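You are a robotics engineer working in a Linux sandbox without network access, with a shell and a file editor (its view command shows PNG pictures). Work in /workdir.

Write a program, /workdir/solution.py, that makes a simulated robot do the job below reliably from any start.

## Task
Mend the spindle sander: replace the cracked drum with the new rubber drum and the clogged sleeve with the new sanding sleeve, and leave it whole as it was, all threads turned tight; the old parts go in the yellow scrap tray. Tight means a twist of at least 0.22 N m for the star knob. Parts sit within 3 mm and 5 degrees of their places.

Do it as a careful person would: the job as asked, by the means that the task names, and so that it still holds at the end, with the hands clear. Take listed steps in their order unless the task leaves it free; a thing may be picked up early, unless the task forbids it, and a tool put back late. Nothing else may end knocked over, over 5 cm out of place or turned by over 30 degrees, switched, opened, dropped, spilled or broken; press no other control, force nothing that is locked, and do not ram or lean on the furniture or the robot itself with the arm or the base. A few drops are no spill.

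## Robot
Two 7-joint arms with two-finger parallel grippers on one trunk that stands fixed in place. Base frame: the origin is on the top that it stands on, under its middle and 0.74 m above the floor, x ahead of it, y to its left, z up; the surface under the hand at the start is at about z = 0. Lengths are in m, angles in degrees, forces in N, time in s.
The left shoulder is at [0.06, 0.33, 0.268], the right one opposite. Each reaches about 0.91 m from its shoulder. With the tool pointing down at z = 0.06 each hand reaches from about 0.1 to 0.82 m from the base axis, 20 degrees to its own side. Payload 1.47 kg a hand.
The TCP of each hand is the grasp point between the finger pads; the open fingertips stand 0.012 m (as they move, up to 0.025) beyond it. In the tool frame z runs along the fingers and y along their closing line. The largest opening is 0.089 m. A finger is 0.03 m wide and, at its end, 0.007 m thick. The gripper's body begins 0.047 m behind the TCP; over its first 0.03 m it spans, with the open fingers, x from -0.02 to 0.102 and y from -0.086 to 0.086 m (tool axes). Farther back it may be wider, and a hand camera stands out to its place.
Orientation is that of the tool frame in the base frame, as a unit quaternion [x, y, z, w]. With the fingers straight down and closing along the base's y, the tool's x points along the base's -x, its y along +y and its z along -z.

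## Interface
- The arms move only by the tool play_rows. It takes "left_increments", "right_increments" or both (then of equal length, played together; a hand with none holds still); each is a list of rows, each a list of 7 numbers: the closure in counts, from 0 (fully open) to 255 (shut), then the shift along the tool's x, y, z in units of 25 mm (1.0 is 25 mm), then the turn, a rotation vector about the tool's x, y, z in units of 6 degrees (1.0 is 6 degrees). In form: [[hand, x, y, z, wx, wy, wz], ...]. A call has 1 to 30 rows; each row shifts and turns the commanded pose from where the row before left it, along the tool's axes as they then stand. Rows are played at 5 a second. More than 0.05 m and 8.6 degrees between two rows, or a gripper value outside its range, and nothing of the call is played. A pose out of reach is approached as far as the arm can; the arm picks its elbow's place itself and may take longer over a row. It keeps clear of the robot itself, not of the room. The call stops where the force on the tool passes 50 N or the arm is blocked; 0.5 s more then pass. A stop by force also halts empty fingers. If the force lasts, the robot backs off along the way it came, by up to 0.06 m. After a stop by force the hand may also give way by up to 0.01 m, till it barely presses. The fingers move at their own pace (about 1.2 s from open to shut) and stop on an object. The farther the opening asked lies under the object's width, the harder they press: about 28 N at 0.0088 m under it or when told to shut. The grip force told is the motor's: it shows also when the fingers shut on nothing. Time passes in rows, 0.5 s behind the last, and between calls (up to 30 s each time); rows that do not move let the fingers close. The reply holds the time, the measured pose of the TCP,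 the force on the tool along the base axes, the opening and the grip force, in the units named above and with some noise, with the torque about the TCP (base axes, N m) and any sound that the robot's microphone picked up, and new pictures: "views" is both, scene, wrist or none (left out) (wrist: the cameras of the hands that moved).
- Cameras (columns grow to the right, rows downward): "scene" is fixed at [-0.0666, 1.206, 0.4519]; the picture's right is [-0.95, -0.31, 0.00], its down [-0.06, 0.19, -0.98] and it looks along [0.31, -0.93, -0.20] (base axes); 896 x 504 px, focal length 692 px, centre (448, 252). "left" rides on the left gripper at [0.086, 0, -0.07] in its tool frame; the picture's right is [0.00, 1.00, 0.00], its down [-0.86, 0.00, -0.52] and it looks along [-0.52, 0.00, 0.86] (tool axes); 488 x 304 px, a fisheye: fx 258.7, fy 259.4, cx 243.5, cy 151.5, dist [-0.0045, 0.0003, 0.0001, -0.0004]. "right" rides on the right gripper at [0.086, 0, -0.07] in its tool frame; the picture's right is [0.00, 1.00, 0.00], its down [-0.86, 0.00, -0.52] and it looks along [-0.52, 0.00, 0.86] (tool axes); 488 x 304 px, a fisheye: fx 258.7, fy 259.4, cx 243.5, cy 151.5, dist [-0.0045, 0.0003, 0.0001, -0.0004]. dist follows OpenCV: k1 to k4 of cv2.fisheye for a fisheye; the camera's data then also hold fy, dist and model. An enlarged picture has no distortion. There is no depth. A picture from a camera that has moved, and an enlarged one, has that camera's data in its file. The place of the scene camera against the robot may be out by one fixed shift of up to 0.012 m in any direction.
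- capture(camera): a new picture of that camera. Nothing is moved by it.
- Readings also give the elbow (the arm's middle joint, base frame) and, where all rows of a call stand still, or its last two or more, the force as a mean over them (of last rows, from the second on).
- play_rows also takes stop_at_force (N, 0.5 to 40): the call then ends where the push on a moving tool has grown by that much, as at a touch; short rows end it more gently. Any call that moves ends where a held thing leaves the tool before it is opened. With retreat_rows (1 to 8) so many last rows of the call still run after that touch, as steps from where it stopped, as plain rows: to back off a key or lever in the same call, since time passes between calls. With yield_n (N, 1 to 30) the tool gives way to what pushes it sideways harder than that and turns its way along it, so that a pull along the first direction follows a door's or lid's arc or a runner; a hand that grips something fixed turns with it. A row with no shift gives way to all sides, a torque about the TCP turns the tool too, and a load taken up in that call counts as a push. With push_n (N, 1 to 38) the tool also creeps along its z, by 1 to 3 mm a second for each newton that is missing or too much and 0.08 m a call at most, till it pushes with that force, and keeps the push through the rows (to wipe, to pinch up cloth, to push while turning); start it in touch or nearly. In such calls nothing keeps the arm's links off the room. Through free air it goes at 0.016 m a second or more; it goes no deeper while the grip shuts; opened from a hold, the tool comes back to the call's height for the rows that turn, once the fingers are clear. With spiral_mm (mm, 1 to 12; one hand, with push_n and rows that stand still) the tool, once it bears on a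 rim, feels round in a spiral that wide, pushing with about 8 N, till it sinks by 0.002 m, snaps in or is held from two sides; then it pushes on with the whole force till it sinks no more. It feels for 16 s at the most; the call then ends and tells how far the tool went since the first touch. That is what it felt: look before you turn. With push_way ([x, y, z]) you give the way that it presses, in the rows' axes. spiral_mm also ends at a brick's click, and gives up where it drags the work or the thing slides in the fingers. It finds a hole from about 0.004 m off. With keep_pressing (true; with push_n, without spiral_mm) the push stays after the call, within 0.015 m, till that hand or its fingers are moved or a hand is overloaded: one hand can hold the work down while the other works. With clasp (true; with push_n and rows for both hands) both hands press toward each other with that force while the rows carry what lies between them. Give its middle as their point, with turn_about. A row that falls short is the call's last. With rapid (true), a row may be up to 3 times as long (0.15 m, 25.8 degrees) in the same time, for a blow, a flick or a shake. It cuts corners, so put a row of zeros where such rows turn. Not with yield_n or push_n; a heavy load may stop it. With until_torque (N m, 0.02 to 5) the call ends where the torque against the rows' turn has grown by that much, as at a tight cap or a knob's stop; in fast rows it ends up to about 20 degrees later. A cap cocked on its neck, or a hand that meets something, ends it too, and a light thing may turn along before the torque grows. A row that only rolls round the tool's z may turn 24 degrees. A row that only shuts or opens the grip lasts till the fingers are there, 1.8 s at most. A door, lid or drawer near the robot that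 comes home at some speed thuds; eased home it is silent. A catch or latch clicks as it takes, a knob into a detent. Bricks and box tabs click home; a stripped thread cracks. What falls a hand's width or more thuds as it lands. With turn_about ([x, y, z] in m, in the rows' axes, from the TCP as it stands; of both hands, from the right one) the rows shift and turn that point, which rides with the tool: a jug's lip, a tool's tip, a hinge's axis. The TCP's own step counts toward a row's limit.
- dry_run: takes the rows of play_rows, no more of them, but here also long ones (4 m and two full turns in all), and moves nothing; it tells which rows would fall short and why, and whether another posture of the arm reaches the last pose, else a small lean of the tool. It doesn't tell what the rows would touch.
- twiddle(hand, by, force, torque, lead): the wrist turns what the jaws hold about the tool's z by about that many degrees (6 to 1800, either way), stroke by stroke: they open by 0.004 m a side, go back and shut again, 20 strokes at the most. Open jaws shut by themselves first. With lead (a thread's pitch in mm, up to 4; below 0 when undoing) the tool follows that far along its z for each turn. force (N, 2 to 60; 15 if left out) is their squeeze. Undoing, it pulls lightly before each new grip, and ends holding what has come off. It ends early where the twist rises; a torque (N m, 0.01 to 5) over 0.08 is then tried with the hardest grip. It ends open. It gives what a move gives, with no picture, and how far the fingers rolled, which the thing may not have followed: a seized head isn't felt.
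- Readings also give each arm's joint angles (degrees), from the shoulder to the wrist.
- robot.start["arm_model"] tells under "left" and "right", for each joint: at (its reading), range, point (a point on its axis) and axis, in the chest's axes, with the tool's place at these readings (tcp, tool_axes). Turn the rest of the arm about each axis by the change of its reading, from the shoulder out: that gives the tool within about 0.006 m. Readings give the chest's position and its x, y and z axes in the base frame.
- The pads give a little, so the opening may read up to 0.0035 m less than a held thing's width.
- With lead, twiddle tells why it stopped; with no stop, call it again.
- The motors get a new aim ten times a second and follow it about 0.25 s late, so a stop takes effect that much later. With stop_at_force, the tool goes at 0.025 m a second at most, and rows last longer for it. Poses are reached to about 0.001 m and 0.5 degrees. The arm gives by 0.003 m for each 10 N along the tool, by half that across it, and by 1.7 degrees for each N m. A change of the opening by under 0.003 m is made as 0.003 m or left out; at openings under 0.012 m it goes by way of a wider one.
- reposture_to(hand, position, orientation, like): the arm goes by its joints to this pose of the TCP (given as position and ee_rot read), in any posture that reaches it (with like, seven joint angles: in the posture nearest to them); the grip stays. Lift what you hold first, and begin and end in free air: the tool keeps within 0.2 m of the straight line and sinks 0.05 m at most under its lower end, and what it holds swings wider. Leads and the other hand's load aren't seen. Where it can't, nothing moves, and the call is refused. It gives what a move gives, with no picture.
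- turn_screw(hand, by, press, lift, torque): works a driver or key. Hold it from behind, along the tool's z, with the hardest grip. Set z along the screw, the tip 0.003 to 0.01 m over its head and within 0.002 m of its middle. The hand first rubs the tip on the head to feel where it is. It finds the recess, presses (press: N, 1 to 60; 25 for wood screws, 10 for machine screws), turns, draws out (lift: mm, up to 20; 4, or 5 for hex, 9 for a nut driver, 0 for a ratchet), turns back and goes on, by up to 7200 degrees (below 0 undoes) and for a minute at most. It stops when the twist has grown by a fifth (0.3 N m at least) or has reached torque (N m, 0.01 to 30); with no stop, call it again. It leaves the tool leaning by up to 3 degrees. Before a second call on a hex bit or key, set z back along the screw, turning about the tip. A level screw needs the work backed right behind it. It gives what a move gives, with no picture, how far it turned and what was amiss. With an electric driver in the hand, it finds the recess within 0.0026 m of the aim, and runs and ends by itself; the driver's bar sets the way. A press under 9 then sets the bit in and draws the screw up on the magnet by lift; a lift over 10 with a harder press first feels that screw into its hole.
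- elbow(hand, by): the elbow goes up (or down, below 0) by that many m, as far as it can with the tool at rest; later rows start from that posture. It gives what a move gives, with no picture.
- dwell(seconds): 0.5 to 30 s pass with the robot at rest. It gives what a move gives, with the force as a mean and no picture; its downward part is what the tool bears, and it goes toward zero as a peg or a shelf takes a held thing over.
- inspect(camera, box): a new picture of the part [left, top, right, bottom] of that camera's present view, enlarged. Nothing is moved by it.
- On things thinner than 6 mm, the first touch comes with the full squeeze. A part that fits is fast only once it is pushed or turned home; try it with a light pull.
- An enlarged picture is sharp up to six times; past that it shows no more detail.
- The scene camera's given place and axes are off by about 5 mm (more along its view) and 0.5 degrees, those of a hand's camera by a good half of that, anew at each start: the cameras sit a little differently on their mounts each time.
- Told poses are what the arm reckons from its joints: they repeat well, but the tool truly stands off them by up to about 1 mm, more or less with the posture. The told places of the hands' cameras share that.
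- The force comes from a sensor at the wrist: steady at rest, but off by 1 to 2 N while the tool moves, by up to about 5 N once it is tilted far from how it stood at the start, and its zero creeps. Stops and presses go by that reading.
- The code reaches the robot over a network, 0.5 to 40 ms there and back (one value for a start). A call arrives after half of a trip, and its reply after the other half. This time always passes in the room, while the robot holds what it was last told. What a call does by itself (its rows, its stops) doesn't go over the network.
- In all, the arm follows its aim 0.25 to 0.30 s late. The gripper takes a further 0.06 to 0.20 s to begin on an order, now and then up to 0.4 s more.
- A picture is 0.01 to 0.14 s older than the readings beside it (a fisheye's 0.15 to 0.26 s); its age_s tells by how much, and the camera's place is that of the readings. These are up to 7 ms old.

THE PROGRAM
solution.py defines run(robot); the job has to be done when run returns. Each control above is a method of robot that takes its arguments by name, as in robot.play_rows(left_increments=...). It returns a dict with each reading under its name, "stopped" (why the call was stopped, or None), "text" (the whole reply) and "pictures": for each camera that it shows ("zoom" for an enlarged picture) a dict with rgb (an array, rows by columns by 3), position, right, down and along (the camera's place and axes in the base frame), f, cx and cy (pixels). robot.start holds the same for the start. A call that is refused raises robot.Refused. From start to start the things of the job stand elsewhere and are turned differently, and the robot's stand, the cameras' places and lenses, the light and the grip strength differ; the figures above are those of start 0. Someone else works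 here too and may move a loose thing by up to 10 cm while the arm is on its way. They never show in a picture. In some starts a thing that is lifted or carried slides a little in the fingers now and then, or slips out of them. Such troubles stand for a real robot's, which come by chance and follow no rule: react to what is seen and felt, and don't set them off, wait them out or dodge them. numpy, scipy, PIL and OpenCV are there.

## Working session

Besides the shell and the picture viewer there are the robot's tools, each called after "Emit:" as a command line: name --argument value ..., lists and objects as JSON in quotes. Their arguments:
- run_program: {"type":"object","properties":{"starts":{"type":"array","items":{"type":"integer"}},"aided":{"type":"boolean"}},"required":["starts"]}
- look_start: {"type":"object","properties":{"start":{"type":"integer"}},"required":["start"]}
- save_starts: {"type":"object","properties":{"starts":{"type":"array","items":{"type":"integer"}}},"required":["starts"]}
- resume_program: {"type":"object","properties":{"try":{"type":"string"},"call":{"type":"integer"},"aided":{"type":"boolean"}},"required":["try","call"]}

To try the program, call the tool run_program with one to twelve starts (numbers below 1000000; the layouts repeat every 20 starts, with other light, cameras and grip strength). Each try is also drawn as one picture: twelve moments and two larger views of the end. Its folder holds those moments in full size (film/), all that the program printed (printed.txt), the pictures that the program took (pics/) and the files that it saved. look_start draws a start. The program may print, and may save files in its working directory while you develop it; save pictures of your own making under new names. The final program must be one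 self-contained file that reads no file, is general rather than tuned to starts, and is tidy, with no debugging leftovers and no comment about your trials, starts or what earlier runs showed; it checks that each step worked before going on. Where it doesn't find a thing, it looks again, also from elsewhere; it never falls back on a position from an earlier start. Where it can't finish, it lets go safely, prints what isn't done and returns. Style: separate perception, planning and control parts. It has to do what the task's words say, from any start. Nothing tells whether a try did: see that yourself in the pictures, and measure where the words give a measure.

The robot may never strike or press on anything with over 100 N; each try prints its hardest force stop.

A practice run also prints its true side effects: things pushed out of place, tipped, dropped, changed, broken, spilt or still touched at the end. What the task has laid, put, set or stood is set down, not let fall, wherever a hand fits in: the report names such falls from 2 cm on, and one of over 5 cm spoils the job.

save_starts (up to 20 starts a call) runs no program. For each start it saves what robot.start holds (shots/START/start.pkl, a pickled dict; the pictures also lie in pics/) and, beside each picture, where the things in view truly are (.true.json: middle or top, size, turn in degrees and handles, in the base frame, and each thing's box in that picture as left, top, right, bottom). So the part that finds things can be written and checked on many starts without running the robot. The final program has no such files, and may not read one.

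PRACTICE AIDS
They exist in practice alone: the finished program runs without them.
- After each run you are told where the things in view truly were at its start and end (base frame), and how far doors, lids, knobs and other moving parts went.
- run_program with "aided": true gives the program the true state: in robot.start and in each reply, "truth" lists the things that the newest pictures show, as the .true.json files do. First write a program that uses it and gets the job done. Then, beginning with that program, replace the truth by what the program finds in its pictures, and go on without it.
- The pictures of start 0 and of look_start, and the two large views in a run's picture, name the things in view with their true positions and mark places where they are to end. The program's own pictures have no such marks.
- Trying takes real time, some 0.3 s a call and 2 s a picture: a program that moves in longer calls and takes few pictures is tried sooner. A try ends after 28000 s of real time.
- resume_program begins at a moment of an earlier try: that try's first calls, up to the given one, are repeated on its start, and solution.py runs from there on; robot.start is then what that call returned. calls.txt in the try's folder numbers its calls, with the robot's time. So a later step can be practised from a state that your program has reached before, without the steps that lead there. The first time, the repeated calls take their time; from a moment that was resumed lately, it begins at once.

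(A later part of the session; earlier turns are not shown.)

```bash
cd /workdir; cat build.sh; wc -l prog/*.py; cat prog/a_head.py prog/b_see.py
```

```text
#!/bin/sh
# usage: build.sh [dev] [extra.py]
cd /workdir
cat prog/[a-e]_*.py > solution.py
if [ "$1" = dev ]; then cat src/dev.py >> solution.py; fi
if [ -n "$2" ]; then cat "$2" >> solution.py; fi
python3 -m py_compile solution.py && wc -l solution.py
  132 prog/a_head.py
  444 prog/b_see.py
  233 prog/c_plan.py
  133 prog/d_ctl.py
  510 prog/e_job.py
 1452 total
"""Mend the spindle sander: swap its drum and sleeve, then refit the washer and the star knob.

The file has five parts: the things, perception, planning, control and the job.
Lengths are in m and angles in degrees; places are in the robot's base frame.
"""
from collections import namedtuple

import cv2
import numpy as np
from scipy.optimize import least_squares
from scipy.spatial.transform import Rotation

# ======================================================================================
# The things
# ======================================================================================

UP = np.array([0.0, 0.0, 1.0])

ARM_BASES = {"left": np.array([0.06, 0.33]), "right": np.array([0.06, -0.33])}
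FULL_OPENING = 0.0888
CAMERA_PLACE = np.array([0.086, 0.0, -0.07])  # in the tool frame
CAMERA_AXES = np.array([[0.0, 1.0, 0.0], [-0.856, 0.0, -0.517], [-0.517, 0.0, 0.856]])

WORK_AREA = ((-0.06, 0.70), (-0.62, 0.62))  # the x and y ranges in which things are sought
TABLE_Z = 0.100  # the sander's own table
TABLE_HALF = np.array([0.09, 0.115])
RING_RADIUS = 0.042  # the red insert round the spindle
STUD_TOP_Z = 0.185
THREAD_PITCH = 0.00125
KNOB_LOOSE_Z = 0.196  # the height of the knob's centre when it sits on the thread's start
TRAY_HALF = np.array([0.075, 0.09])
TRAY_FLOOR_Z, TRAY_RIM_Z = 0.004, 0.035

Pose = namedtuple("Pose", "centre frame")  # the frame's third column is the part's axis
Box = namedtuple("Box", "centre yaw half")  # a level rectangle


class Trouble(Exception):
    """A step did not work."""


class Part:
    """A part that is round about one axis. Heights are along that axis, from its centre.

    barrels: (radius, low, high) of the cylinders that it is made of; the fingers take the last.
    rims: (radius, height) of the circular edges that show in pictures.
    seat: the height of its centre in the whole sander.
    reach: how far above its centre the TCP takes it.
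    squeeze: how far under its width the fingers are told to close.
    """

    def __init__(self, name, colour, barrels, rims, seat, reach, squeeze, lobed=False, soft=False):
        self.name, self.colour, self.barrels, self.rims = name, colour, barrels, rims
        self.seat, self.reach, self.squeeze, self.lobed, self.soft = seat, reach, squeeze, lobed, soft
        self.half = barrels[-1][2]
        self.radius = max(barrel[0] for barrel in barrels)
        self.width = 2 * barrels[-1][0]
        self.reversible = len(barrels) == 1


def make_drum(name, colour, soft=False):
    rims = [(radius, sign * height) for sign in (1, -1) for radius, height in ((0.0189, 0.0293), (0.0063, 0.0293))]
    return Part(name, colour, [(0.019, -0.03, 0.03)], rims, 0.134, 0.027, 0.008, soft=soft)


def make_sleeve(name, colour):
    rims = [(radius, sign * 0.0296) for sign in (1, -1) for radius in (0.0217, 0.0194)]
    return Part(name, colour, [(0.0217, -0.0295, 0.0295)], rims, 0.1335, 0.027, 0.005)


OLD_DRUM, NEW_DRUM = make_drum("cracked drum", "grey"), make_drum("new rubber drum", "black", soft=True)
OLD_SLEEVE, NEW_SLEEVE = make_sleeve("clogged sleeve", "tan"), make_sleeve("new sanding sleeve", "red")
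WASHER = Part("clamp washer", "steel", [(0.022, -0.006, -0.003), (0.014, -0.003, 0.006)],
              [(0.022, -0.006), (0.022, -0.003), (0.014, 0.006), (0.0043, 0.006), (0.0043, -0.006)],
              0.170, 0.0235, 0.012)
KNOB = Part("star knob", "black", [(0.01, -0.013, -0.001), (0.0195, -0.001, 0.013)],
            [(0.01, -0.013)], 0.189, 0.020, 0.010, lobed=True)


def wrap(angle, period=360.0):
    return (angle + period / 2) % period - period / 2


def spin(yaw):
    return Rotation.from_euler("z", yaw, degrees=True)


def bearing_of(vector):
    return np.degrees(np.arctan2(vector[1], vector[0]))


def at(place, z):
    return np.array([place[0], place[1], z], float)


def apart(a, b):
    """The level distance between two places."""
    return np.linalg.norm(np.asarray(a)[..., :2] - np.asarray(b)[..., :2], axis=-1)


def upright(centre, yaw=0.0):
    return Pose(np.asarray(centre, float), spin(yaw).as_matrix())


def tilt_of(part, pose):
    """How far the part's axis is from the way that it stands in the sander."""
    rise = abs(pose.frame[2, 2]) if part.reversible else pose.frame[2, 2]
    return np.degrees(np.arccos(np.clip(rise, -1, 1)))


def depth_below_centre(part, frame):
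    """How far the part's lowest point lies under its centre."""
    rise = frame[2, 2]
    level = np.sqrt(max(0.0, 1 - rise ** 2))
    return max(radius * level - height * rise for radius, *ends in part.barrels for height in ends)


def fingertip(opening):
    """How far the fingertips stand beyond the TCP."""
    return np.interp(opening, [0.03, 0.044, 0.054, 0.068, FULL_OPENING], [0.025, 0.024, 0.0225, 0.0195, 0.0125])


def grid_of(*ranges):
    """All points of the grid that the given coordinate lists span."""
    return np.stack(np.meshgrid(*ranges, indexing="ij"), -1).reshape(-1, len(ranges))


def within(box, points, margin=0.0):
    local = (np.asarray(points)[..., :2] - box.centre) @ spin(box.yaw).as_matrix()[:2, :2]
    return np.all(np.abs(local) <= box.half + margin, axis=-1)


# ======================================================================================
# Perception
# ======================================================================================

SURE, CERTAIN = 0.55, 0.75  # matches from which a part counts as seen, and as seen beyond doubt
FAINT, PLAIN, BOLD = 0.5, 2.0, 6.0  # strengths of an edge, in units of the picture's grain


class View:
    """A picture of a hand camera, placed by the hand's pose and the camera's mount error."""

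    def __init__(self, picture, tcp, rot, opening, mount):
        self.picture, self.tcp, self.rot, self.opening = picture, tcp, rot, opening
        self.rgb = np.asarray(picture["rgb"], np.float32)
        self.focal = np.array([picture["f"], picture.get("fy", picture["f"])])
        self.middle = np.array([picture["cx"], picture["cy"]])
        self.free = np.ones(self.rgb.shape[:2], np.float32)
        self.remount(mount)
        self.cover(self._fingers())

    def remount(self, mount):
        """Apply a mount error: a shift and a small turn, both in the camera's own axes."""
        u, _, v = np.linalg.svd(np.array([self.picture[key] for key in ("right", "down", "along")]))
        self.eye = self.tcp + (CAMERA_AXES @ CAMERA_PLACE + mount[:3]) @ (u @ v)
        self.axes = Rotation.from_rotvec(mount[3:]).as_matrix() @ u @ v

    def project(self, points):
        local = (points - self.eye) @ self.axes.T
        if "dist" in self.picture:
            off = np.hypot(local[..., 0], local[..., 1]) + 1e-9
            angle = np.arctan2(off, local[..., 2])
            scale = angle * np.polyval([*self.picture["dist"][::-1], 1.0], angle ** 2) / off
        else:
            scale = 1 / np.maximum(local[..., 2], 1e-4)
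        return self.middle + self.focal * local[..., :2] * scale[..., None]

    def onto_level(self, pixels, z):
        """Where pixels of an enlarged picture meet a level plane."""
        rays = np.column_stack([(pixels - self.middle) / self.focal, np.ones(len(pixels))]) @ self.axes
        return self.eye + rays * ((z - self.eye[2]) / rays[:, 2])[:, None]

    def sample(self, image, points):
        """The image's values at the points; zero where they are out of the picture or behind a finger."""
        image = np.asarray(image, np.float32)
        return read_pixels(image * (self.free if image.ndim == 2 else self.free[..., None]), self.project(points))

    def shows(self, points):
        return read_pixels(self.free, self.project(points)) > 0.99

    def cover(self, bodies):
        """Disregard the pixels that show the given convex bodies, each a set of points."""
        self._edges = {}
        for body in bodies:
            ahead = body[(body - self.eye) @ self.axes[2] > 0.005]
            if len(ahead):
                corners = np.clip(self.project(ahead), -9000, 9000).astype(np.int32)
                cv2.fillConvexPoly(self.free, cv2.convexHull(corners), 0.0)

    def _fingers(self):
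        gap, tip = self.opening / 2, fingertip(self.opening)
        for side in (1, -1):
            pad = grid_of([-0.016, 0.016], [side * (gap - 0.0012), side * (gap + 0.013)], [tip, -0.03])
            knuckle = grid_of([-0.02, 0.02], [side * (gap + 0.006), side * (gap + 0.04)], [tip - 0.04, -0.06])
            yield from (self.tcp + self.rot.apply(block) for block in (pad, knuckle))

    def edges(self, blur):
        """Per pixel: the tensor of the colour steps there, in units of the grain, and whether the pixel counts."""
        if blur not in self._edges:
            soft = cv2.GaussianBlur(np.sqrt(self.rgb + 4), (0, 0), blur)
            across, down = (cv2.Sobel(soft, -1, *order) * blur * 0.31 for order in ((1, 0), (0, 1)))
            tensor = np.dstack([(a * b).sum(-1) for a, b in ((across, across), (across, down), (down, down))])
            grain = np.sqrt(np.percentile(tensor[..., 0] + tensor[..., 2], 25)) + 0.03
            self._edges[blur] = np.dstack([tensor / np.float32(grain) ** 2, self.free])
        return self._edges[blur]

    def tones(self):
        """Per pixel: the log ratios red to green and green to blue, and the brightness."""
        soft = cv2.GaussianBlur(self.rgb, (0, 0), 0.8) + 4
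        return np.log(soft[..., 0] / soft[..., 1]), np.log(soft[..., 1] / soft[..., 2]), soft[..., 1]

    def coloured(self, colour):
        """The mask of the pixels that have the named colour."""
        redness, warmth, light = self.tones()
        neutral = redness + warmth < 0.3
        return {
            "red": redness > 0.5,
            "yellow": (warmth > 0.52) & (redness < 0.42) & (light > 35),
            "black": (redness < 0.4) & ((light < 34) | (neutral & (light < 72))),
            "grey": ((redness < 0.2) & (warmth < 0.5) & (light < 150)) | (light < 40),
            "steel": (redness + warmth < 0.4) & (light > 50),
            "tan": (warmth > 0.13) & (warmth < 0.52) & (redness < 0.3) & (light > 45),
            "table": neutral & (light > 60),
        }[colour]


def read_pixels(image, pixels):
    """Interpolated values of an image at any array of pixels; zero outside the image."""
    flat = np.clip(pixels.reshape(-1, 2), -9, 9000).astype(np.float32)
    padded = np.concatenate([flat, np.zeros((1024 - len(flat) % 1024, 2), np.float32)]).reshape(-1, 1024, 2)
    values = cv2.remap(image, padded, None, cv2.INTER_LINEAR)
    return values.reshape(-1, *image.shape[2:])[:len(flat)].reshape(*pixels.shape[:-1], *image.shape[2:])


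def circle(radius, height, count):
    angle = (np.arange(count) + 0.5) * 2 * np.pi / count
    radius = radius(angle) if callable(radius) else radius
    return np.column_stack([radius * np.cos(angle), radius * np.sin(angle), np.full(count, height)])


def hull(part, pose, spare=0.0):
    """Points that span a part."""
    rims = [circle(radius + spare, height, 16) for radius, low, high in part.barrels for height in (low - spare, high + spare)]
    return pose.centre + np.vstack(rims) @ pose.frame.T


def lobe_radius(angle):
    """The star knob's head seen from above, with a lobe's tip at angle zero."""
    return 0.01915 + 0.0024 * np.cos(6 * angle)


def outline(part, eyes, density):
    """Edge points of a part, their directions and whether they show, for eyes in the part's frame."""
    loops = [circle(radius, height, int(density * (0.4 + 27 * radius))) for radius, height in part.rims]
    if part.lobed:
        loops += [circle(lobe_radius, height, 2 * density) for height in (0.0123, -0.0001)]
    points = [np.broadcast_to(loop, (len(eyes), *loop.shape)) for loop in loops]
    ways = [np.roll(loop, -1, 1) - np.roll(loop, 1, 1) for loop in points]
    toward, off = np.arctan2(eyes[:, 1], eyes[:, 0]), np.hypot(eyes[:, 0], eyes[:, 1])
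    if part.reversible:
        radius, heights = part.radius, np.linspace(-0.85, 0.85, density // 3) * part.half
        for side in (1, -1):
            angle = (toward + side * np.arccos(radius / np.maximum(off, radius)))[:, None]
            points.append(np.stack(np.broadcast_arrays(radius * np.cos(angle), radius * np.sin(angle), heights), -1))
            ways.append(np.broadcast_to(UP * 2 * (heights[1] - heights[0]), points[-1].shape))
    points, ways = np.concatenate(points, 1), np.concatenate(ways, 1)
    return points, ways, ~hidden(part, points, eyes[:, None] - points)


def hidden(part, points, sights):
    """Whether the sight lines from the points pass through the part itself."""
    nearest = -(points[..., :2] * sights[..., :2]).sum(-1) / ((sights[..., :2] ** 2).sum(-1) + 1e-12)
    climb = np.where(np.abs(sights[..., 2]) < 1e-9, 1e-9, sights[..., 2])
    result = np.zeros(points.shape[:-1], bool)
    for radius, low, high in part.barrels:
        radius = radius - (0.0025 if part.lobed else 0.0008)
        a, b = (low + 0.0008 - points[..., 2]) / climb, (high - 0.0008 - points[..., 2]) / climb
        first, last = np.maximum(np.minimum(a, b), 0), np.maximum(a, b)
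        inmost = points[..., :2] + sights[..., :2] * np.clip(nearest, first, np.maximum(first, last))[..., None]
        result |= (last > first) & ((inmost ** 2).sum(-1) < radius ** 2)
    return result


def match(view, part, centres, frames, blur, strength, density=36):
    """For each pose, the share of the part's outline that lies on edges; one of the given strength counts half."""
    points, ways, showing = outline(part, np.linalg.solve(frames, (view.eye - centres)[..., None])[..., 0], density)
    turned = frames.transpose(0, 2, 1)
    points = points @ turned + centres[:, None]
    pixels = view.project(points)
    along = view.project(points + 0.1 * ways @ turned) - pixels
    length = np.linalg.norm(along, axis=-1) + 1e-9
    x, y = along[..., 0] / length, along[..., 1] / length
    xx, xy, yy, free = np.moveaxis(read_pixels(view.edges(blur), pixels), -1, 0)
    lengthwise = np.maximum(xx * x ** 2 + 2 * xy * x * y + yy * y ** 2, 0)
    step = np.maximum(np.sqrt(np.maximum(xx + yy - lengthwise, 0)) - 2 * np.sqrt(lengthwise), 0)
    weight = length * showing * free
    return (weight * step / (step + strength)).sum(1) / np.maximum(weight.sum(1), 0.7 * (length * showing).sum(1))


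def climb_to_best(score, size, rounds=12):
    """The best trial of an evolving population that starts as standard normal numbers.

    score(trials, spread) rates the trials; spread tells how far the good ones still lie apart.
    """
    random = np.random.default_rng(0)
    trials, spread = random.standard_normal((300 * size, size)), 1.0
    for _ in range(rounds):
        scores = np.where(np.abs(trials).max(1) < 3.5, score(trials, spread), -1.0)
        order = np.argsort(-scores)[:24]
        elite = trials[order]
        scatter = elite - elite.mean(0)
        spread = np.sqrt((scatter ** 2).mean())
        parents = elite[(random.random(176) ** 2 * len(elite)).astype(int)]
        steps = random.standard_normal((176, len(elite))) @ scatter * 0.8 / np.sqrt(len(elite))
        trials = np.vstack([elite, parents + steps])
    return elite[0], scores[order[0]]


def refine(view, part, pose, shifts, turns=()):
    """Fit a part's pose to a picture, free along the shifts and about the turns (rotation vectors).

    Their lengths tell how far off the given pose may be. Returns the pose and its match.
    """
    shifts, turns = np.reshape(shifts, (-1, 3)), np.radians(np.reshape(turns, (-1, 3)))
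    pixels_off = view.focal[0] * np.linalg.norm(shifts, axis=1).max() / np.linalg.norm(pose.centre - view.eye)
    finest = 0.8 if "dist" in view.picture else 1.5

    def poses(trials):
        frames = Rotation.from_rotvec(trials[:, len(shifts):] @ turns).as_matrix() @ pose.frame
        return pose.centre + trials[:, :len(shifts)] @ shifts, frames

    def score(trials, spread):
        blur = finest * 2 ** int(np.clip(np.log2(spread * pixels_off / finest / 2 + 1e-9), 0, 2))
        return match(view, part, *poses(trials), blur, BOLD)

    centres, frames = poses(climb_to_best(score, len(shifts) + len(turns))[0][None])
    return Pose(centres[0], frames[0]), match(view, part, centres, frames, finest, FAINT)[0]


def colour_share(view, part, pose):
    """The share of the part's showing surface that has the part's colour."""
    radius, low, high = part.barrels[-1]
    if part.reversible:
        skin = np.vstack([circle(radius, height, 36) for height in np.linspace(low, high, 8)[1:-1]])
        outward = skin * [1, 1, 0]
    else:
        skin = np.vstack([circle(0.55 * radius * k, height, 18) for height in (low, high) for k in (1.0, 1.4)])
        outward = np.repeat([-UP, UP], 36, axis=0)
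    points = pose.centre + skin @ pose.frame.T
    sights = view.eye - points
    facing = ((outward @ pose.frame.T) * sights).sum(1) / np.linalg.norm(outward, axis=1) / np.linalg.norm(sights, axis=1)
    counted = (facing > 0.4 * facing.max()) & view.shows(points)
    return view.sample(view.coloured(part.colour), points[counted]).sum() / max(counted.sum(), 1)


def refine_resting(view, part, pose, off):
    """Fit a part that rests on a level surface and may be about `off` from the given place."""
    standing = abs(pose.frame[2, 2]) > 0.98
    turns = [] if standing and not part.lobed else [8 * UP]
    return refine(view, part, pose, off * np.eye(3)[:2], turns)


def refine_on_spindle(view, part, pose, calibrated):
    """Fit a part that is on the spindle, at about the given height."""
    play = 0.0004 if calibrated else 0.003
    return refine(view, part, pose, np.diag([play, play, 0.002]), [20 * UP] if part.lobed else [])


def refine_held(view, part, pose):
    """Fit a part between the pads: it can slide along them and swivel, but not leave their middle."""
    x, y, z = view.rot.as_matrix().T
    loss = max(0.0, 1 - view.opening / part.width) if part.soft else 0.0
    squash = np.eye(3) - loss * np.outer(y, y) + 0.2 * loss * np.outer(x, x)
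    start = Pose(pose.centre, squash @ pose.frame)
    roll = [2 * pose.frame[:, 2]] if part.lobed else []
    fitted, quality = refine(view, part, start, [0.0015 * x, 0.0004 * y], roll)
    slid, slid_quality = refine(view, part, start, [0.005 * x, 0.005 * z, 0.0004 * y], [6 * y] + roll)
    if slid_quality > quality + 0.06 or np.linalg.norm(fitted.centre - pose.centre) > 0.002:
        fitted, quality = slid, slid_quality
    u, _, v = np.linalg.svd(fitted.frame)
    return Pose(fitted.centre, u @ v), quality


def resting_frames(part, fallen):
    """The ways in which a part rests on a level surface: as it stands in the sander, or fallen."""
    rolls = range(0, 60, 15) if part.lobed else [0]
    if not fallen:
        angles = [(roll, 0, 0) for roll in rolls]
    elif part.reversible:
        angles = [(yaw, 90, 0) for yaw in range(0, 180, 15)]
    else:
        angles = [(roll, 180, 0) for roll in rolls]
        if part.lobed:
            angles += [(yaw, tilt, 30) for yaw in range(0, 360, 15) for tilt in (52, 90)]
    return Rotation.from_euler("ZYZ", angles, degrees=True).as_matrix()


def suggest_poses(view, part, supports, fallen):
    """The likeliest resting poses of a part in a wide picture, best first.

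    supports: points of the surfaces that it may rest on.
    """
    window = int(view.focal[0] * 2 * part.radius / np.linalg.norm(supports - view.eye, axis=1).min()) + 1
    share = cv2.blur(view.coloured(part.colour).astype(np.float32), (window, window))
    supports = supports[view.sample(share, supports + part.half * UP) > 0.05]
    found, blur = [], 1.6 if window > 40 else 0.8
    for frame in resting_frames(part, fallen):
        centres = supports + depth_below_centre(part, frame) * UP
        for batch in np.array_split(centres, len(centres) // 4000 + 1):
            if len(batch):
                scores = match(view, part, batch, np.broadcast_to(frame, (len(batch), 3, 3)), blur, PLAIN, 18)
                found += [(scores[i], Pose(batch[i], frame)) for i in np.argsort(-scores)[:25]]
    distinct = []
    for _, pose in sorted(found, key=lambda item: -item[0]):
        if len(distinct) < 12 and not any(np.linalg.norm(pose.centre - other.centre) < 0.012 and
                                          abs(pose.frame[:, 2] @ other.frame[:, 2]) > 0.8 for other in distinct):
            distinct.append(pose)
    fits = [refine_resting(view, part, pose, 0.002) for pose in distinct]
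    fits = [(pose, quality) for pose, quality in fits if quality > 0.3 and colour_share(view, part, pose) > 0.35]
    return sorted(fits, key=lambda fit: -fit[1])


def suggest_on_spindle(view, part, spindle):
    """The likeliest pose of a part on the spindle, at its seat or above, as a list of one or none."""
    heights = np.arange(part.seat, STUD_TOP_Z + part.half + 0.002, 0.002)
    poses = [Pose(at(spindle, z), frame) for z in heights for frame in resting_frames(part, False)]
    scores = match(view, part, *map(np.array, zip(*poses)), 0.8, PLAIN)
    pose = poses[scores.argmax()]
    return [(pose, scores.max())] if scores.max() > 0.25 and colour_share(view, part, pose) > 0.35 else []


def level_grid(step, z):
    """Points of a level plane over the work area, as an array of x by y by 3."""
    xs, ys = (np.arange(low, high, step) for low, high in WORK_AREA)
    return grid_of(xs, ys, [z]).reshape(len(xs), len(ys), 3)


def find_ring(views):
    """The middle of the red ring on the sander's grey table, or None."""
    step = 0.003
    points = level_grid(step, TABLE_Z)
    radius = np.hypot(*np.mgrid[-24:25, -24:25]) * step

    def share(layer, inner, outer):
        band = ((radius >= inner) & (radius < outer)).astype(np.float32)
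        return cv2.filter2D(layer, -1, band / band.sum(), borderType=cv2.BORDER_CONSTANT)

    votes = np.zeros(points.shape[:2])
    for view in views:
        red, grey = (view.sample(view.coloured(colour), points) for colour in ("red", "table"))
        likeness = (share(red, 0.027, 0.04) - share(red, 0, 0.016)) * share(grey, 0.047, 0.07)
        votes += np.where(likeness > 0.2, likeness, 0)
    best = np.unravel_index(votes.argmax(), votes.shape)
    return points[best][:2] if votes[best] > 0.4 else None


def ring_edge(view, middle):
    """Pixels on the outer edge of the red ring, in an enlarged picture."""
    radii = RING_RADIUS + np.arange(-0.012, 0.012, 0.0001)
    spokes = at(middle, TABLE_Z) + circle(1.0, 0.0, 120)[:, None] * radii[:, None]
    soft = cv2.GaussianBlur(view.rgb, (0, 0), 1.0)
    tint, red = view.sample(soft[..., 0] - soft[..., 1], spokes), view.sample(view.coloured("red"), spokes)
    grey = view.sample(view.coloured("table"), spokes)
    fall = np.maximum(-np.gradient(tint, axis=1), 0) ** 2
    pixels = []
    for k, j in enumerate((tint[:, :-8] - tint[:, 8:]).argmax(1) + 4):
        if 15 <= j < len(radii) - 15 and red[k, j - 15] > 0.9 and grey[k, j + 15] > 0.9:
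            near = slice(j - 10, j + 11)
            pixels.append(np.average(view.project(spokes[k, near]), 0, fall[k, near] + 1e-9))
    return np.reshape(pixels, (-1, 2))


def ring_middle(view, guess):
    """The ring's middle from one enlarged picture, or None if too little of it shows."""
    edge = ring_edge(view, guess)
    if len(edge) < 45:
        return None
    points = view.onto_level(edge, TABLE_Z)
    return least_squares(lambda middle: (apart(points, middle) - RING_RADIUS) / 0.0003, guess, x_scale=1e-3,
                         loss="soft_l1").x


def calibrate_on_ring(views, middle):
    """From pictures of the ring with the hand turned, find the camera's mount error and the ring's middle.

    Returns them with the scatter of the ring's edge about its circle, or None if the ring hardly shows.
    """
    edges = [ring_edge(view, middle) for view in views]
    if min(len(edge) for edge in edges) < 35:
        return None
    usual = np.array([0.0025, 0.0025, 0.005] + [np.radians(0.3)] * 3)

    def misses(guess):
        for view in views:
            view.remount(guess[:6])
        return np.concatenate([apart(view.onto_level(edge, TABLE_Z), guess[6:]) - RING_RADIUS
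                               for view, edge in zip(views, edges)])

    fit = least_squares(lambda guess: np.r_[misses(guess) / 0.001, guess[:6] / usual], np.r_[np.zeros(6), middle],
                        x_scale=1e-3, loss="soft_l1")
    return fit.x[:6], fit.x[6:], np.median(np.abs(misses(fit.x)))


def fit_box(views, colour, z, guess, off, turn):
    """Fit a level rectangle of one colour at height z. Returns it and its match."""
    along = np.linspace(-0.85, 0.85, 12)
    sides = [(np.array(normal), np.abs(normal[::-1])) for normal in ((1, 0), (-1, 0), (0, 1), (0, -1))]
    inside, outside = (np.array([(normal + k * way) * guess.half + normal * sign * gap for normal, way in sides
                                 for k in along for gap in (0.002, 0.006, 0.014)]) for sign in (-1, 1))
    masks = [view.coloured(colour).astype(np.float32) for view in views]

    def score(trials, _):
        angle = np.radians(guess.yaw + turn * trials[:, 2:])
        centres, total, counted = guess.centre + off * trials[:, :2], 0.0, 0.0
        for band, sign in ((inside, 1), (outside, -1)):
            x = centres[:, :1] + np.cos(angle) * band[:, 0] - np.sin(angle) * band[:, 1]
            y = centres[:, 1:] + np.sin(angle) * band[:, 0] + np.cos(angle) * band[:, 1]
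            points = np.stack([x, y, np.full_like(x, z)], -1)
            for view, mask in zip(views, masks):
                total = total + sign * view.sample(mask, points).mean(1)
        return total

    best, quality = climb_to_best(score, 3)
    return Box(guess.centre + off * best[:2], guess.yaw + turn * best[2], guess.half), quality


def find_table(views, spindle):
    return fit_box(views, "table", TABLE_Z, Box(spindle, 0.0, TABLE_HALF), 0.008, 50.0)[0]


def find_tray(views):
    """The rim of the yellow tray, or None."""
    step = 0.004
    points = level_grid(step, TRAY_RIM_Z)
    yellow = sum(view.sample(view.coloured("yellow"), points) for view in views)
    share = cv2.blur(yellow, (int(0.13 / step),) * 2)
    best = np.unravel_index(share.argmax(), share.shape)
    if share[best] < 0.4:
        return None
    tray, quality = fit_box(views, "yellow", TRAY_RIM_Z, Box(points[best][:2], 0.0, TRAY_HALF), 0.015, 50.0)
    return tray if quality > 0.4 else None


def bench_mask(view):
    """The pixels that show the bare brown bench."""
    redness, warmth, light = view.tones()
    brown = (redness > 0.1) & (redness < 0.4) & (warmth > 0.12) & (warmth < 0.48) & (light > 25)
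    if brown.mean() < 0.03:
        return np.zeros(brown.shape, np.float32)
    usual = [np.median(layer[brown]) for layer in (redness, warmth, light)]
    bench = (np.abs(redness - usual[0]) < 0.1) & (np.abs(warmth - usual[1]) < 0.13) & (light > 0.3 * usual[2])
    return cv2.erode(cv2.medianBlur(bench.astype(np.uint8), 3), np.ones((3, 3), np.uint8)).astype(np.float32)


class Relief:
    """How high things may stand over each place: whatever is seen in front of bare bench is free."""

    STEP, LEVELS = 0.01, np.arange(0.0, 0.31, 0.02)

    def __init__(self):
        self.points = level_grid(self.STEP, 0.0)
        self.heights = np.full(self.points.shape[:2], self.LEVELS[-1], np.float32)

    def carve(self, view):
        mask = bench_mask(view)
        for z in self.LEVELS[self.LEVELS < view.eye[2] - 0.03]:
            free = view.sample(mask, self.points + z * UP) > 0.9
            self.heights[free] = np.minimum(self.heights[free], z)

    def height(self, points):
        cells = np.rint((points[..., :2] - self.points[0, 0, :2]) / self.STEP).astype(int)
        cells = np.clip(cells, 0, np.array(self.heights.shape) - 1)
        return self.heights[cells[..., 0], cells[..., 1]]
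```

```bash
cd /workdir; cat prog/c_plan.py prog/d_ctl.py
```

```text
# ======================================================================================
# Planning
# ======================================================================================

Held = namedtuple("Held", "part pose")  # the pose is in the tool frame
Stance = namedtuple("Stance", "tcp rot")

SPARE = 0.02  # kept under the hand and its load on the way
MAX_TWIST = 135.0  # of the wrist, either way from its middle


def downward(yaw, lean=0.0):
    """The tool pointing down with its fingers level; a positive lean raises the camera's side."""
    return spin(yaw) * Rotation.from_euler("y", 180.0 + lean, degrees=True)


def yaw_of(rot):
    return bearing_of(rot.apply([0, 1, 0])) - 90.0


def lean_of(rot):
    x, _, z = rot.as_matrix()[2]
    return np.degrees(np.arctan2(x, -z))


def easy_yaw(side, place):
    """The tool's yaw at which the wrist is in the middle of its range."""
    return bearing_of(np.asarray(place)[:2] - ARM_BASES[side]) + 180.0


def twist_of(side, stance):
    return wrap(yaw_of(stance.rot) - easy_yaw(side, stance.tcp))


def into_tool(pose, stance):
    return Pose(stance.rot.inv().apply(pose.centre - stance.tcp), stance.rot.inv().as_matrix() @ pose.frame)


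def out_of_tool(pose, stance):
    return Pose(stance.tcp + stance.rot.apply(pose.centre), stance.rot.as_matrix() @ pose.frame)


def righting_lean(held):
    """The tool's lean at which the held part stands as it does in the sander."""
    axis = held.pose.frame[:, 2]
    if held.part.reversible and axis[2] > 0:
        axis = -axis
    return np.degrees(np.arctan2(axis[0], -axis[2]))


def stance_over(held, rot, place, foot_z):
    """The stance that has the held part over a place, with its lowest point at a height."""
    depth = depth_below_centre(held.part, rot.as_matrix() @ held.pose.frame)
    return Stance(at(place, foot_z + depth) - rot.apply(held.pose.centre), rot)


def raised(stance, by):
    return Stance(stance.tcp + by * UP, stance.rot)


def grasp_width(part, pose):
    """The washer is taken by its hub, unless that lies underneath."""
    return 2 * part.radius if tilt_of(part, pose) > 120 else part.width


def open_width(part, pose):
    return grasp_width(part, pose) + 0.022


def aligned(rot, part, pose):
    """The tool turned a little, so that the pads meet two pairs of lobes or the sides of a lying part."""
    if 25 < tilt_of(part, pose) < 155:
        return spin(wrap(bearing_of(pose.frame[:, 2]) - yaw_of(rot), 180)) * rot
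    return spin(wrap(bearing_of(pose.frame[:, 0]) - yaw_of(rot), 60)) * rot if part.lobed else rot


def finger_points(opening):
    gap, tip = opening / 2, fingertip(opening)
    rows = [(gap, tip), (gap + 0.009, tip), (gap + 0.018, tip - 0.025), (gap + 0.035, tip - 0.05)]
    return np.array([(x, side * y, z) for x in (-0.016, 0, 0.016) for side in (1, -1) for y, z in rows])


BODY_POINTS = np.vstack([grid_of(np.linspace(-0.025, 0.11, 10), np.linspace(-0.088, 0.088, 13), [-0.047]),
                         grid_of([0.0, 0.06, 0.12], [-0.09, 0.0, 0.09], [-0.1])] +
                        [circle(0.06, -back, 10) for back in (0.1, 0.17, 0.24, 0.31)])


class Scene:
    """What is known of the workplace."""

    def __init__(self):
        self.relief = Relief()
        self.spindle = self.table = self.tray = None
        self.poses = {}  # of the parts that are at rest and whose place is known

    def on_spindle(self, pose):
        return apart(pose.centre, self.spindle) < 0.008 and pose.centre[2] > TABLE_Z + 0.025

    def in_tray(self, pose):
        return within(self.tray, pose.centre, -0.015) and pose.centre[2] < TRAY_RIM_Z + 0.005

    def is_seated(self, part, pose):
        return (apart(pose.centre, self.spindle) < 0.0025 and abs(pose.centre[2] - part.seat) < 0.0028
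                and tilt_of(part, pose) < 4)

    def floor(self, points):
        """The height of the surface that a part would rest on."""
        return np.where(within(self.table, points), TABLE_Z, np.where(within(self.tray, points), TRAY_FLOOR_Z, 0.0))

    def supports(self, step):
        points = level_grid(step, 0.0).reshape(-1, 3)
        points[:, 2] = self.floor(points)
        return points[apart(points, self.spindle) > 0.015]

    def skyline(self, points, ignoring=None):
        """The height of whatever stands at the points, leaving out one part."""
        height = self.relief.height(points)
        if ignoring in self.poses:
            height = np.where(apart(points, self.poses[ignoring].centre) < 0.06, 0.0, height)
        for box, top in ((self.table, TABLE_Z), (self.tray, TRAY_RIM_Z)):
            height = np.where(within(box, points, 0.04), np.minimum(height, top), height)
        height = np.where(within(self.tray, points, 0.005), TRAY_RIM_Z, height)
        height = np.where(within(self.tray, points, -0.012), TRAY_FLOOR_Z, height)
        height = np.where(within(self.table, points, 0.008), TABLE_Z, height)
        height = np.where(apart(points, self.spindle) < 0.016, STUD_TOP_Z, height)
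        for part, pose in self.poses.items():
            if part is not ignoring:
                spread = part.radius if tilt_of(part, pose) < 10 else np.hypot(part.radius, part.half)
                top = pose.centre[2] + depth_below_centre(part, -pose.frame)
                height = np.where(apart(points, pose.centre) < spread + 0.008, np.maximum(height, top), height)
        return height

    def room_under(self, stance, tool_points, ignoring=None):
        points = stance.tcp + stance.rot.apply(tool_points)
        return (points[:, 2] - self.skyline(points, ignoring)).min()

    def clearance(self, stance, opening, ignoring=None):
        """The room that a stance leaves; fingertips are allowed right down to the surface."""
        return min(self.room_under(stance, BODY_POINTS, ignoring),
                   self.room_under(stance, finger_points(opening), ignoring) + SPARE, SPARE)

    def route(self, side, start, goal, opening, held=None):
        """Stances that lead up, round the arm's base, as low as is safe, and down to the goal."""
        points = [BODY_POINTS, finger_points(opening)]
        if held:
            rims = np.vstack([circle(radius * k, height, 12) for radius, *ends in held.part.barrels
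                              for height in ends for k in (0.3, 1.0)])
            points.append(held.pose.centre + rims @ held.pose.frame.T)
        base = ARM_BASES[side]
        ends = np.array([[apart(s.tcp, base), bearing_of(s.tcp[:2] - base), twist_of(side, s), lean_of(s.rot)]
                         for s in (start, goal)])
        way = []
        for radius, bearing, twist, lean in np.linspace(*ends, 61):
            tcp = at(base, 0.0) + spin(bearing).apply([radius, 0, 0])
            way.append(Stance(tcp, downward(bearing + 180.0 + twist, lean)))
        needed = SPARE - min(self.room_under(stance, np.vstack(points)) for stance in way)
        height = max(needed, goal.tcp[2])
        legs = int(np.clip(np.ceil(abs(ends[1, 1] - ends[0, 1]) / 25), 1, 6))
        heights = np.linspace(max(height, start.tcp[2]), height, legs + 1)
        return [raised(stance, z) for stance, z in zip(way[::60 // legs], heights)] + [goal]

    def ranked(self, side, options, opening, ignoring=None):
        """The stances that leave room, best first. options: (stance, extra cost)."""
        rated = []
        for stance, cost in options:
            twist = abs(twist_of(side, stance))
            room = self.clearance(stance, opening, ignoring) if twist < MAX_TWIST else -1.0
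            if room > 0:
                rated.append((cost + twist / 40 + abs(lean_of(stance.rot)) / 4 + 500 * (SPARE - room), stance))
        return [stance for _, stance in sorted(rated, key=lambda item: item[0])]

    def grasp(self, part, pose, rot):
        """The stance in which a tool so turned takes the part."""
        if tilt_of(part, pose) < 25 and abs(lean_of(rot)) < 25:
            return Stance(pose.centre + part.reach * UP, rot)
        _, low, high = max(part.barrels)
        middle = pose.centre + pose.frame[:, 2] * (low + high) / 2
        corners = rot.apply([[x, 0, fingertip(grasp_width(part, pose))] for x in (-0.015, 0.015)])
        sunk = self.floor(pose.centre) + 0.002 - middle[2] - corners[:, 2].min()
        way = rot.apply([0, 0, 1])
        return Stance(middle + way * max(sunk, 0.0) / way[2], rot)

    def grasps(self, side, part):
        """Stances to take a part in. One that has fallen is taken so that the wrist can right it."""
        pose, options = self.poses[part], []
        tilt, axis = tilt_of(part, pose), pose.frame[:, 2]
        if 25 < tilt < 155:
            yaws = bearing_of(axis) + np.array([0, 180])
        elif part.lobed:
            yaws = bearing_of(pose.frame[:, 0]) + np.arange(0, 360, 60)
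        else:
            yaws = easy_yaw(side, pose.centre) + np.arange(0, 360, 15)
        leans = range(-30, 61, 10) if tilt > 25 else (0, -10, -20) if part.reversible else (0, -8)
        for yaw in yaws:
            for lean in leans:
                stance = self.grasp(part, pose, downward(yaw, lean))
                later = abs(righting_lean(Held(part, into_tool(pose, stance))))
                options.append((stance, max(later - 25, 0) / 2))
        return self.ranked(side, options, open_width(part, pose), part)

    def set_downs(self, side, held, box, floor_z):
        """Stances that stand the held part on a free spot of a box, as upright as the wrist allows."""
        margin = held.part.radius + (0.008 if box is self.table else 0.022)
        local = grid_of(*(np.linspace(margin - half, half - margin, 5) for half in box.half), [0.0])
        lean, options = np.clip(righting_lean(held), -55, 60), []
        for spot in box.centre + spin(box.yaw).apply(local)[:, :2]:
            others = [apart(spot, pose.centre) for pose in self.poses.values()] + [apart(spot, self.spindle)]
            if min(others) > 0.062:
                cost = 30 * max(0.1 - min(others), 0) + 40 * max(0.27 - apart(spot, ARM_BASES[side]), 0)
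                for yaw in easy_yaw(side, spot) + np.arange(0, 360, 30):
                    options.append((stance_over(held, downward(yaw, lean), spot, floor_z), cost))
        return self.ranked(side, options, held.part.width + 0.018)

    def fittings(self, side, held, twist):
        """Stances that hold the part upright just over the stud, nearest to a twist of the wrist first."""
        twists = sorted(range(-120, 121, 30), key=lambda other: abs(other - twist))
        rots = [downward(easy_yaw(side, self.spindle) + other, righting_lean(held)) for other in twists]
        return [stance_over(held, rot, self.spindle, STUD_TOP_Z + 0.008) for rot in rots]


def parking(side):
    """Where an idle hand waits, out of the other's way."""
    tcp = at(ARM_BASES[side] + [0.205, 0.26 if side == "left" else -0.26], 0.42)
    return Stance(tcp, downward(easy_yaw(side, tcp)))


def lookouts(side):
    """Stances from which a hand's camera sees its half of the bench."""
    sign = 1 if side == "left" else -1
    posts = [((0.37, 0.10), 180), ((0.30, 0.12), 60), ((0.38, 0.36), 180), ((0.28, 0.45), 100), ((0.25, 0.0), 170)]
    return [Stance(np.array([x, sign * y, 0.43]), downward(sign * yaw)) for (x, y), yaw in posts]


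# ======================================================================================
# Control
# ======================================================================================

class Hand:
    """One arm with its gripper and camera."""

    def __init__(self, robot, side):
        self.robot, self.side = robot, side
        self.mount = np.zeros(6)  # the camera's mount error
        self.spindle = None  # the spindle's place by this arm's own reckoning, once it is calibrated
        self.held = None
        self._read(robot.start)
        self.aim = self.stance  # the commanded stance, from which rows go on
        self.asked = min(self.opening, FULL_OPENING)

    def _read(self, reply):
        def reading(name):
            return reply[self.side + "_" + name]

        self.stance = Stance(np.array(reading("position")), Rotation.from_quat(reading("ee_rot")))
        self.opening, self.squeeze, self.moment = reading("opening"), reading("grasp_force"), np.array(reading("moment"))
        return reply

    def _row(self, shift=(0, 0, 0), turn=(0, 0, 0)):
        closure = np.clip(255 * (1 - self.asked / FULL_OPENING), 0, 255)
        return [float(value) for value in (closure, *np.divide(shift, 0.025), *np.divide(turn, 6))]

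    def _rows(self, stances, step, turn):
        """Rows from the present aim through the stances. The wrist never goes round by the back."""
        rows, start = [], self.aim
        for end in stances:
            swing = (twist_of(self.side, end) - twist_of(self.side, start)
                     + wrap(easy_yaw(self.side, end.tcp) - easy_yaw(self.side, start.tcp)))
            rest = (start.rot.inv() * spin(-swing) * end.rot).as_rotvec(degrees=True)
            count = int(np.ceil(max(np.linalg.norm(end.tcp - start.tcp) / step,
                                    (abs(swing) + np.linalg.norm(rest)) / turn, 1e-6)))
            before = start.rot
            for k in range(1, count + 1):
                after = spin(swing * k / count) * start.rot * Rotation.from_rotvec(rest * k / count, degrees=True)
                rows.append(self._row(before.inv().apply(end.tcp - start.tcp) / count,
                                      (before.inv() * after).as_rotvec(degrees=True)))
                before = after
            start = end
        return rows

    def _play(self, rows, **options):
        """Play rows. Returns whether they ran to their end."""
        for first in range(0, len(rows), 30):
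            reply = self._read(self.robot.play_rows(**{self.side + "_increments": rows[first:first + 30]}, **options))
            if reply["stopped"] or any("out of reach" in key for key in reply):
                self.aim = self.stance
                return False
        return True

    def reaches(self, stances):
        rows = self._rows(stances, 0.25, 70)
        return "every row is in reach" in self.robot.dry_run(**{self.side + "_increments": rows[:30]})

    def move(self, *stances, step=0.03):
        """Move through free air, from where the tool is measured to be, and come to rest."""
        self.aim = self.stance
        rows = self._rows(stances, step, 8) + [self._row()] * 2
        self.aim = stances[-1]
        if not self._play(rows):
            raise Trouble("the %s hand was stopped on its way" % self.side)

    def ease(self, *stances, force, step=0.004):
        """Move slowly and stop at a touch. Returns whether the hand got there."""
        rows = self._rows(stances, step, 8)
        self.aim = stances[-1]
        return self._play(rows, stop_at_force=force)

    def feel_in(self, force):
        """Press down and feel round in a small spiral for the way in."""
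        way = [float(value) for value in self.aim.rot.inv().apply(-UP)]
        self._play([self._row()] * 5, push_n=force, spiral_mm=4, push_way=way)
        self.aim = self.stance

    def roll(self, degrees, **options):
        """Turn an upright tool about its own axis; positive is clockwise from above."""
        count = int(np.ceil(abs(degrees) / 24))
        self.aim = Stance(self.aim.tcp, self.aim.rot * spin(degrees))
        return self._play([self._row(turn=(0, 0, degrees / count))] * count, **options)

    def tighten(self, torque):
        """Screw on what is between the fingers. Returns whether the torque was reached."""
        reply = self._read(self.robot.twiddle(hand=self.side, by=720, force=30, torque=torque, lead=THREAD_PITCH * 1000))
        self.aim, self.asked = self.stance, self.opening
        return "torque asked for" in (reply["stopped"] or "")

    def grip(self, width):
        self.asked = min(width, FULL_OPENING)
        self._play([self._row()])

    def grips(self, width):
        """Whether the fingers press on something about that wide."""
        return self.squeeze > 3 and abs(self.opening - width) < 0.005

    def swing_to(self, stance):
        """Go by the joints, high over the bench, into an easy posture."""
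        if self.stance.tcp[2] < 0.37:
            self.move(Stance(at(self.aim.tcp, 0.38), self.aim.rot))
        sign = 1 if self.side == "right" else -1
        like = [sign * wrap(easy_yaw(self.side, stance.tcp) - 180), -15, 0, 110, 0, 85, -sign * twist_of(self.side, stance)]
        reply = self._read(self.robot.reposture_to(hand=self.side, position=stance.tcp.tolist(),
                                                   orientation=stance.rot.as_quat().tolist(),
                                                   like=[float(angle) for angle in like]))
        self.aim = self.stance if reply["stopped"] else stance
        self.move(stance)

    def _view(self, picture):
        return View(picture, self.stance.tcp, self.stance.rot, self.opening, self.mount)

    def first_view(self):
        return self._view(self.robot.start["pictures"][self.side])

    def look(self):
        return self._view(self.robot.capture(camera=self.side)["pictures"][self.side])

    def zoom(self, centres, radius):
        """An enlarged picture of what lies within a radius of the given points."""
        right, down, along = self.stance.rot.apply(CAMERA_AXES)
        wide = self._view(dict(self.robot.start["pictures"][self.side], right=right, down=down, along=along))
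        pixels = wide.project(np.reshape(centres, (-1, 1, 3)) + radius * np.array([right, -right, down, -down]))
        low, high = pixels.min((0, 1)), pixels.max((0, 1))
        size = np.array(wide.rgb.shape[1::-1])
        side = int(np.clip((high - low).max(), 60, size.min()))
        corner = np.clip((low + high - side) / 2, 0, size - side).astype(int).tolist()
        box = corner + [value + side for value in corner]
        return self._view(self.robot.inspect(camera=self.side, box=box)["pictures"]["zoom"])
```

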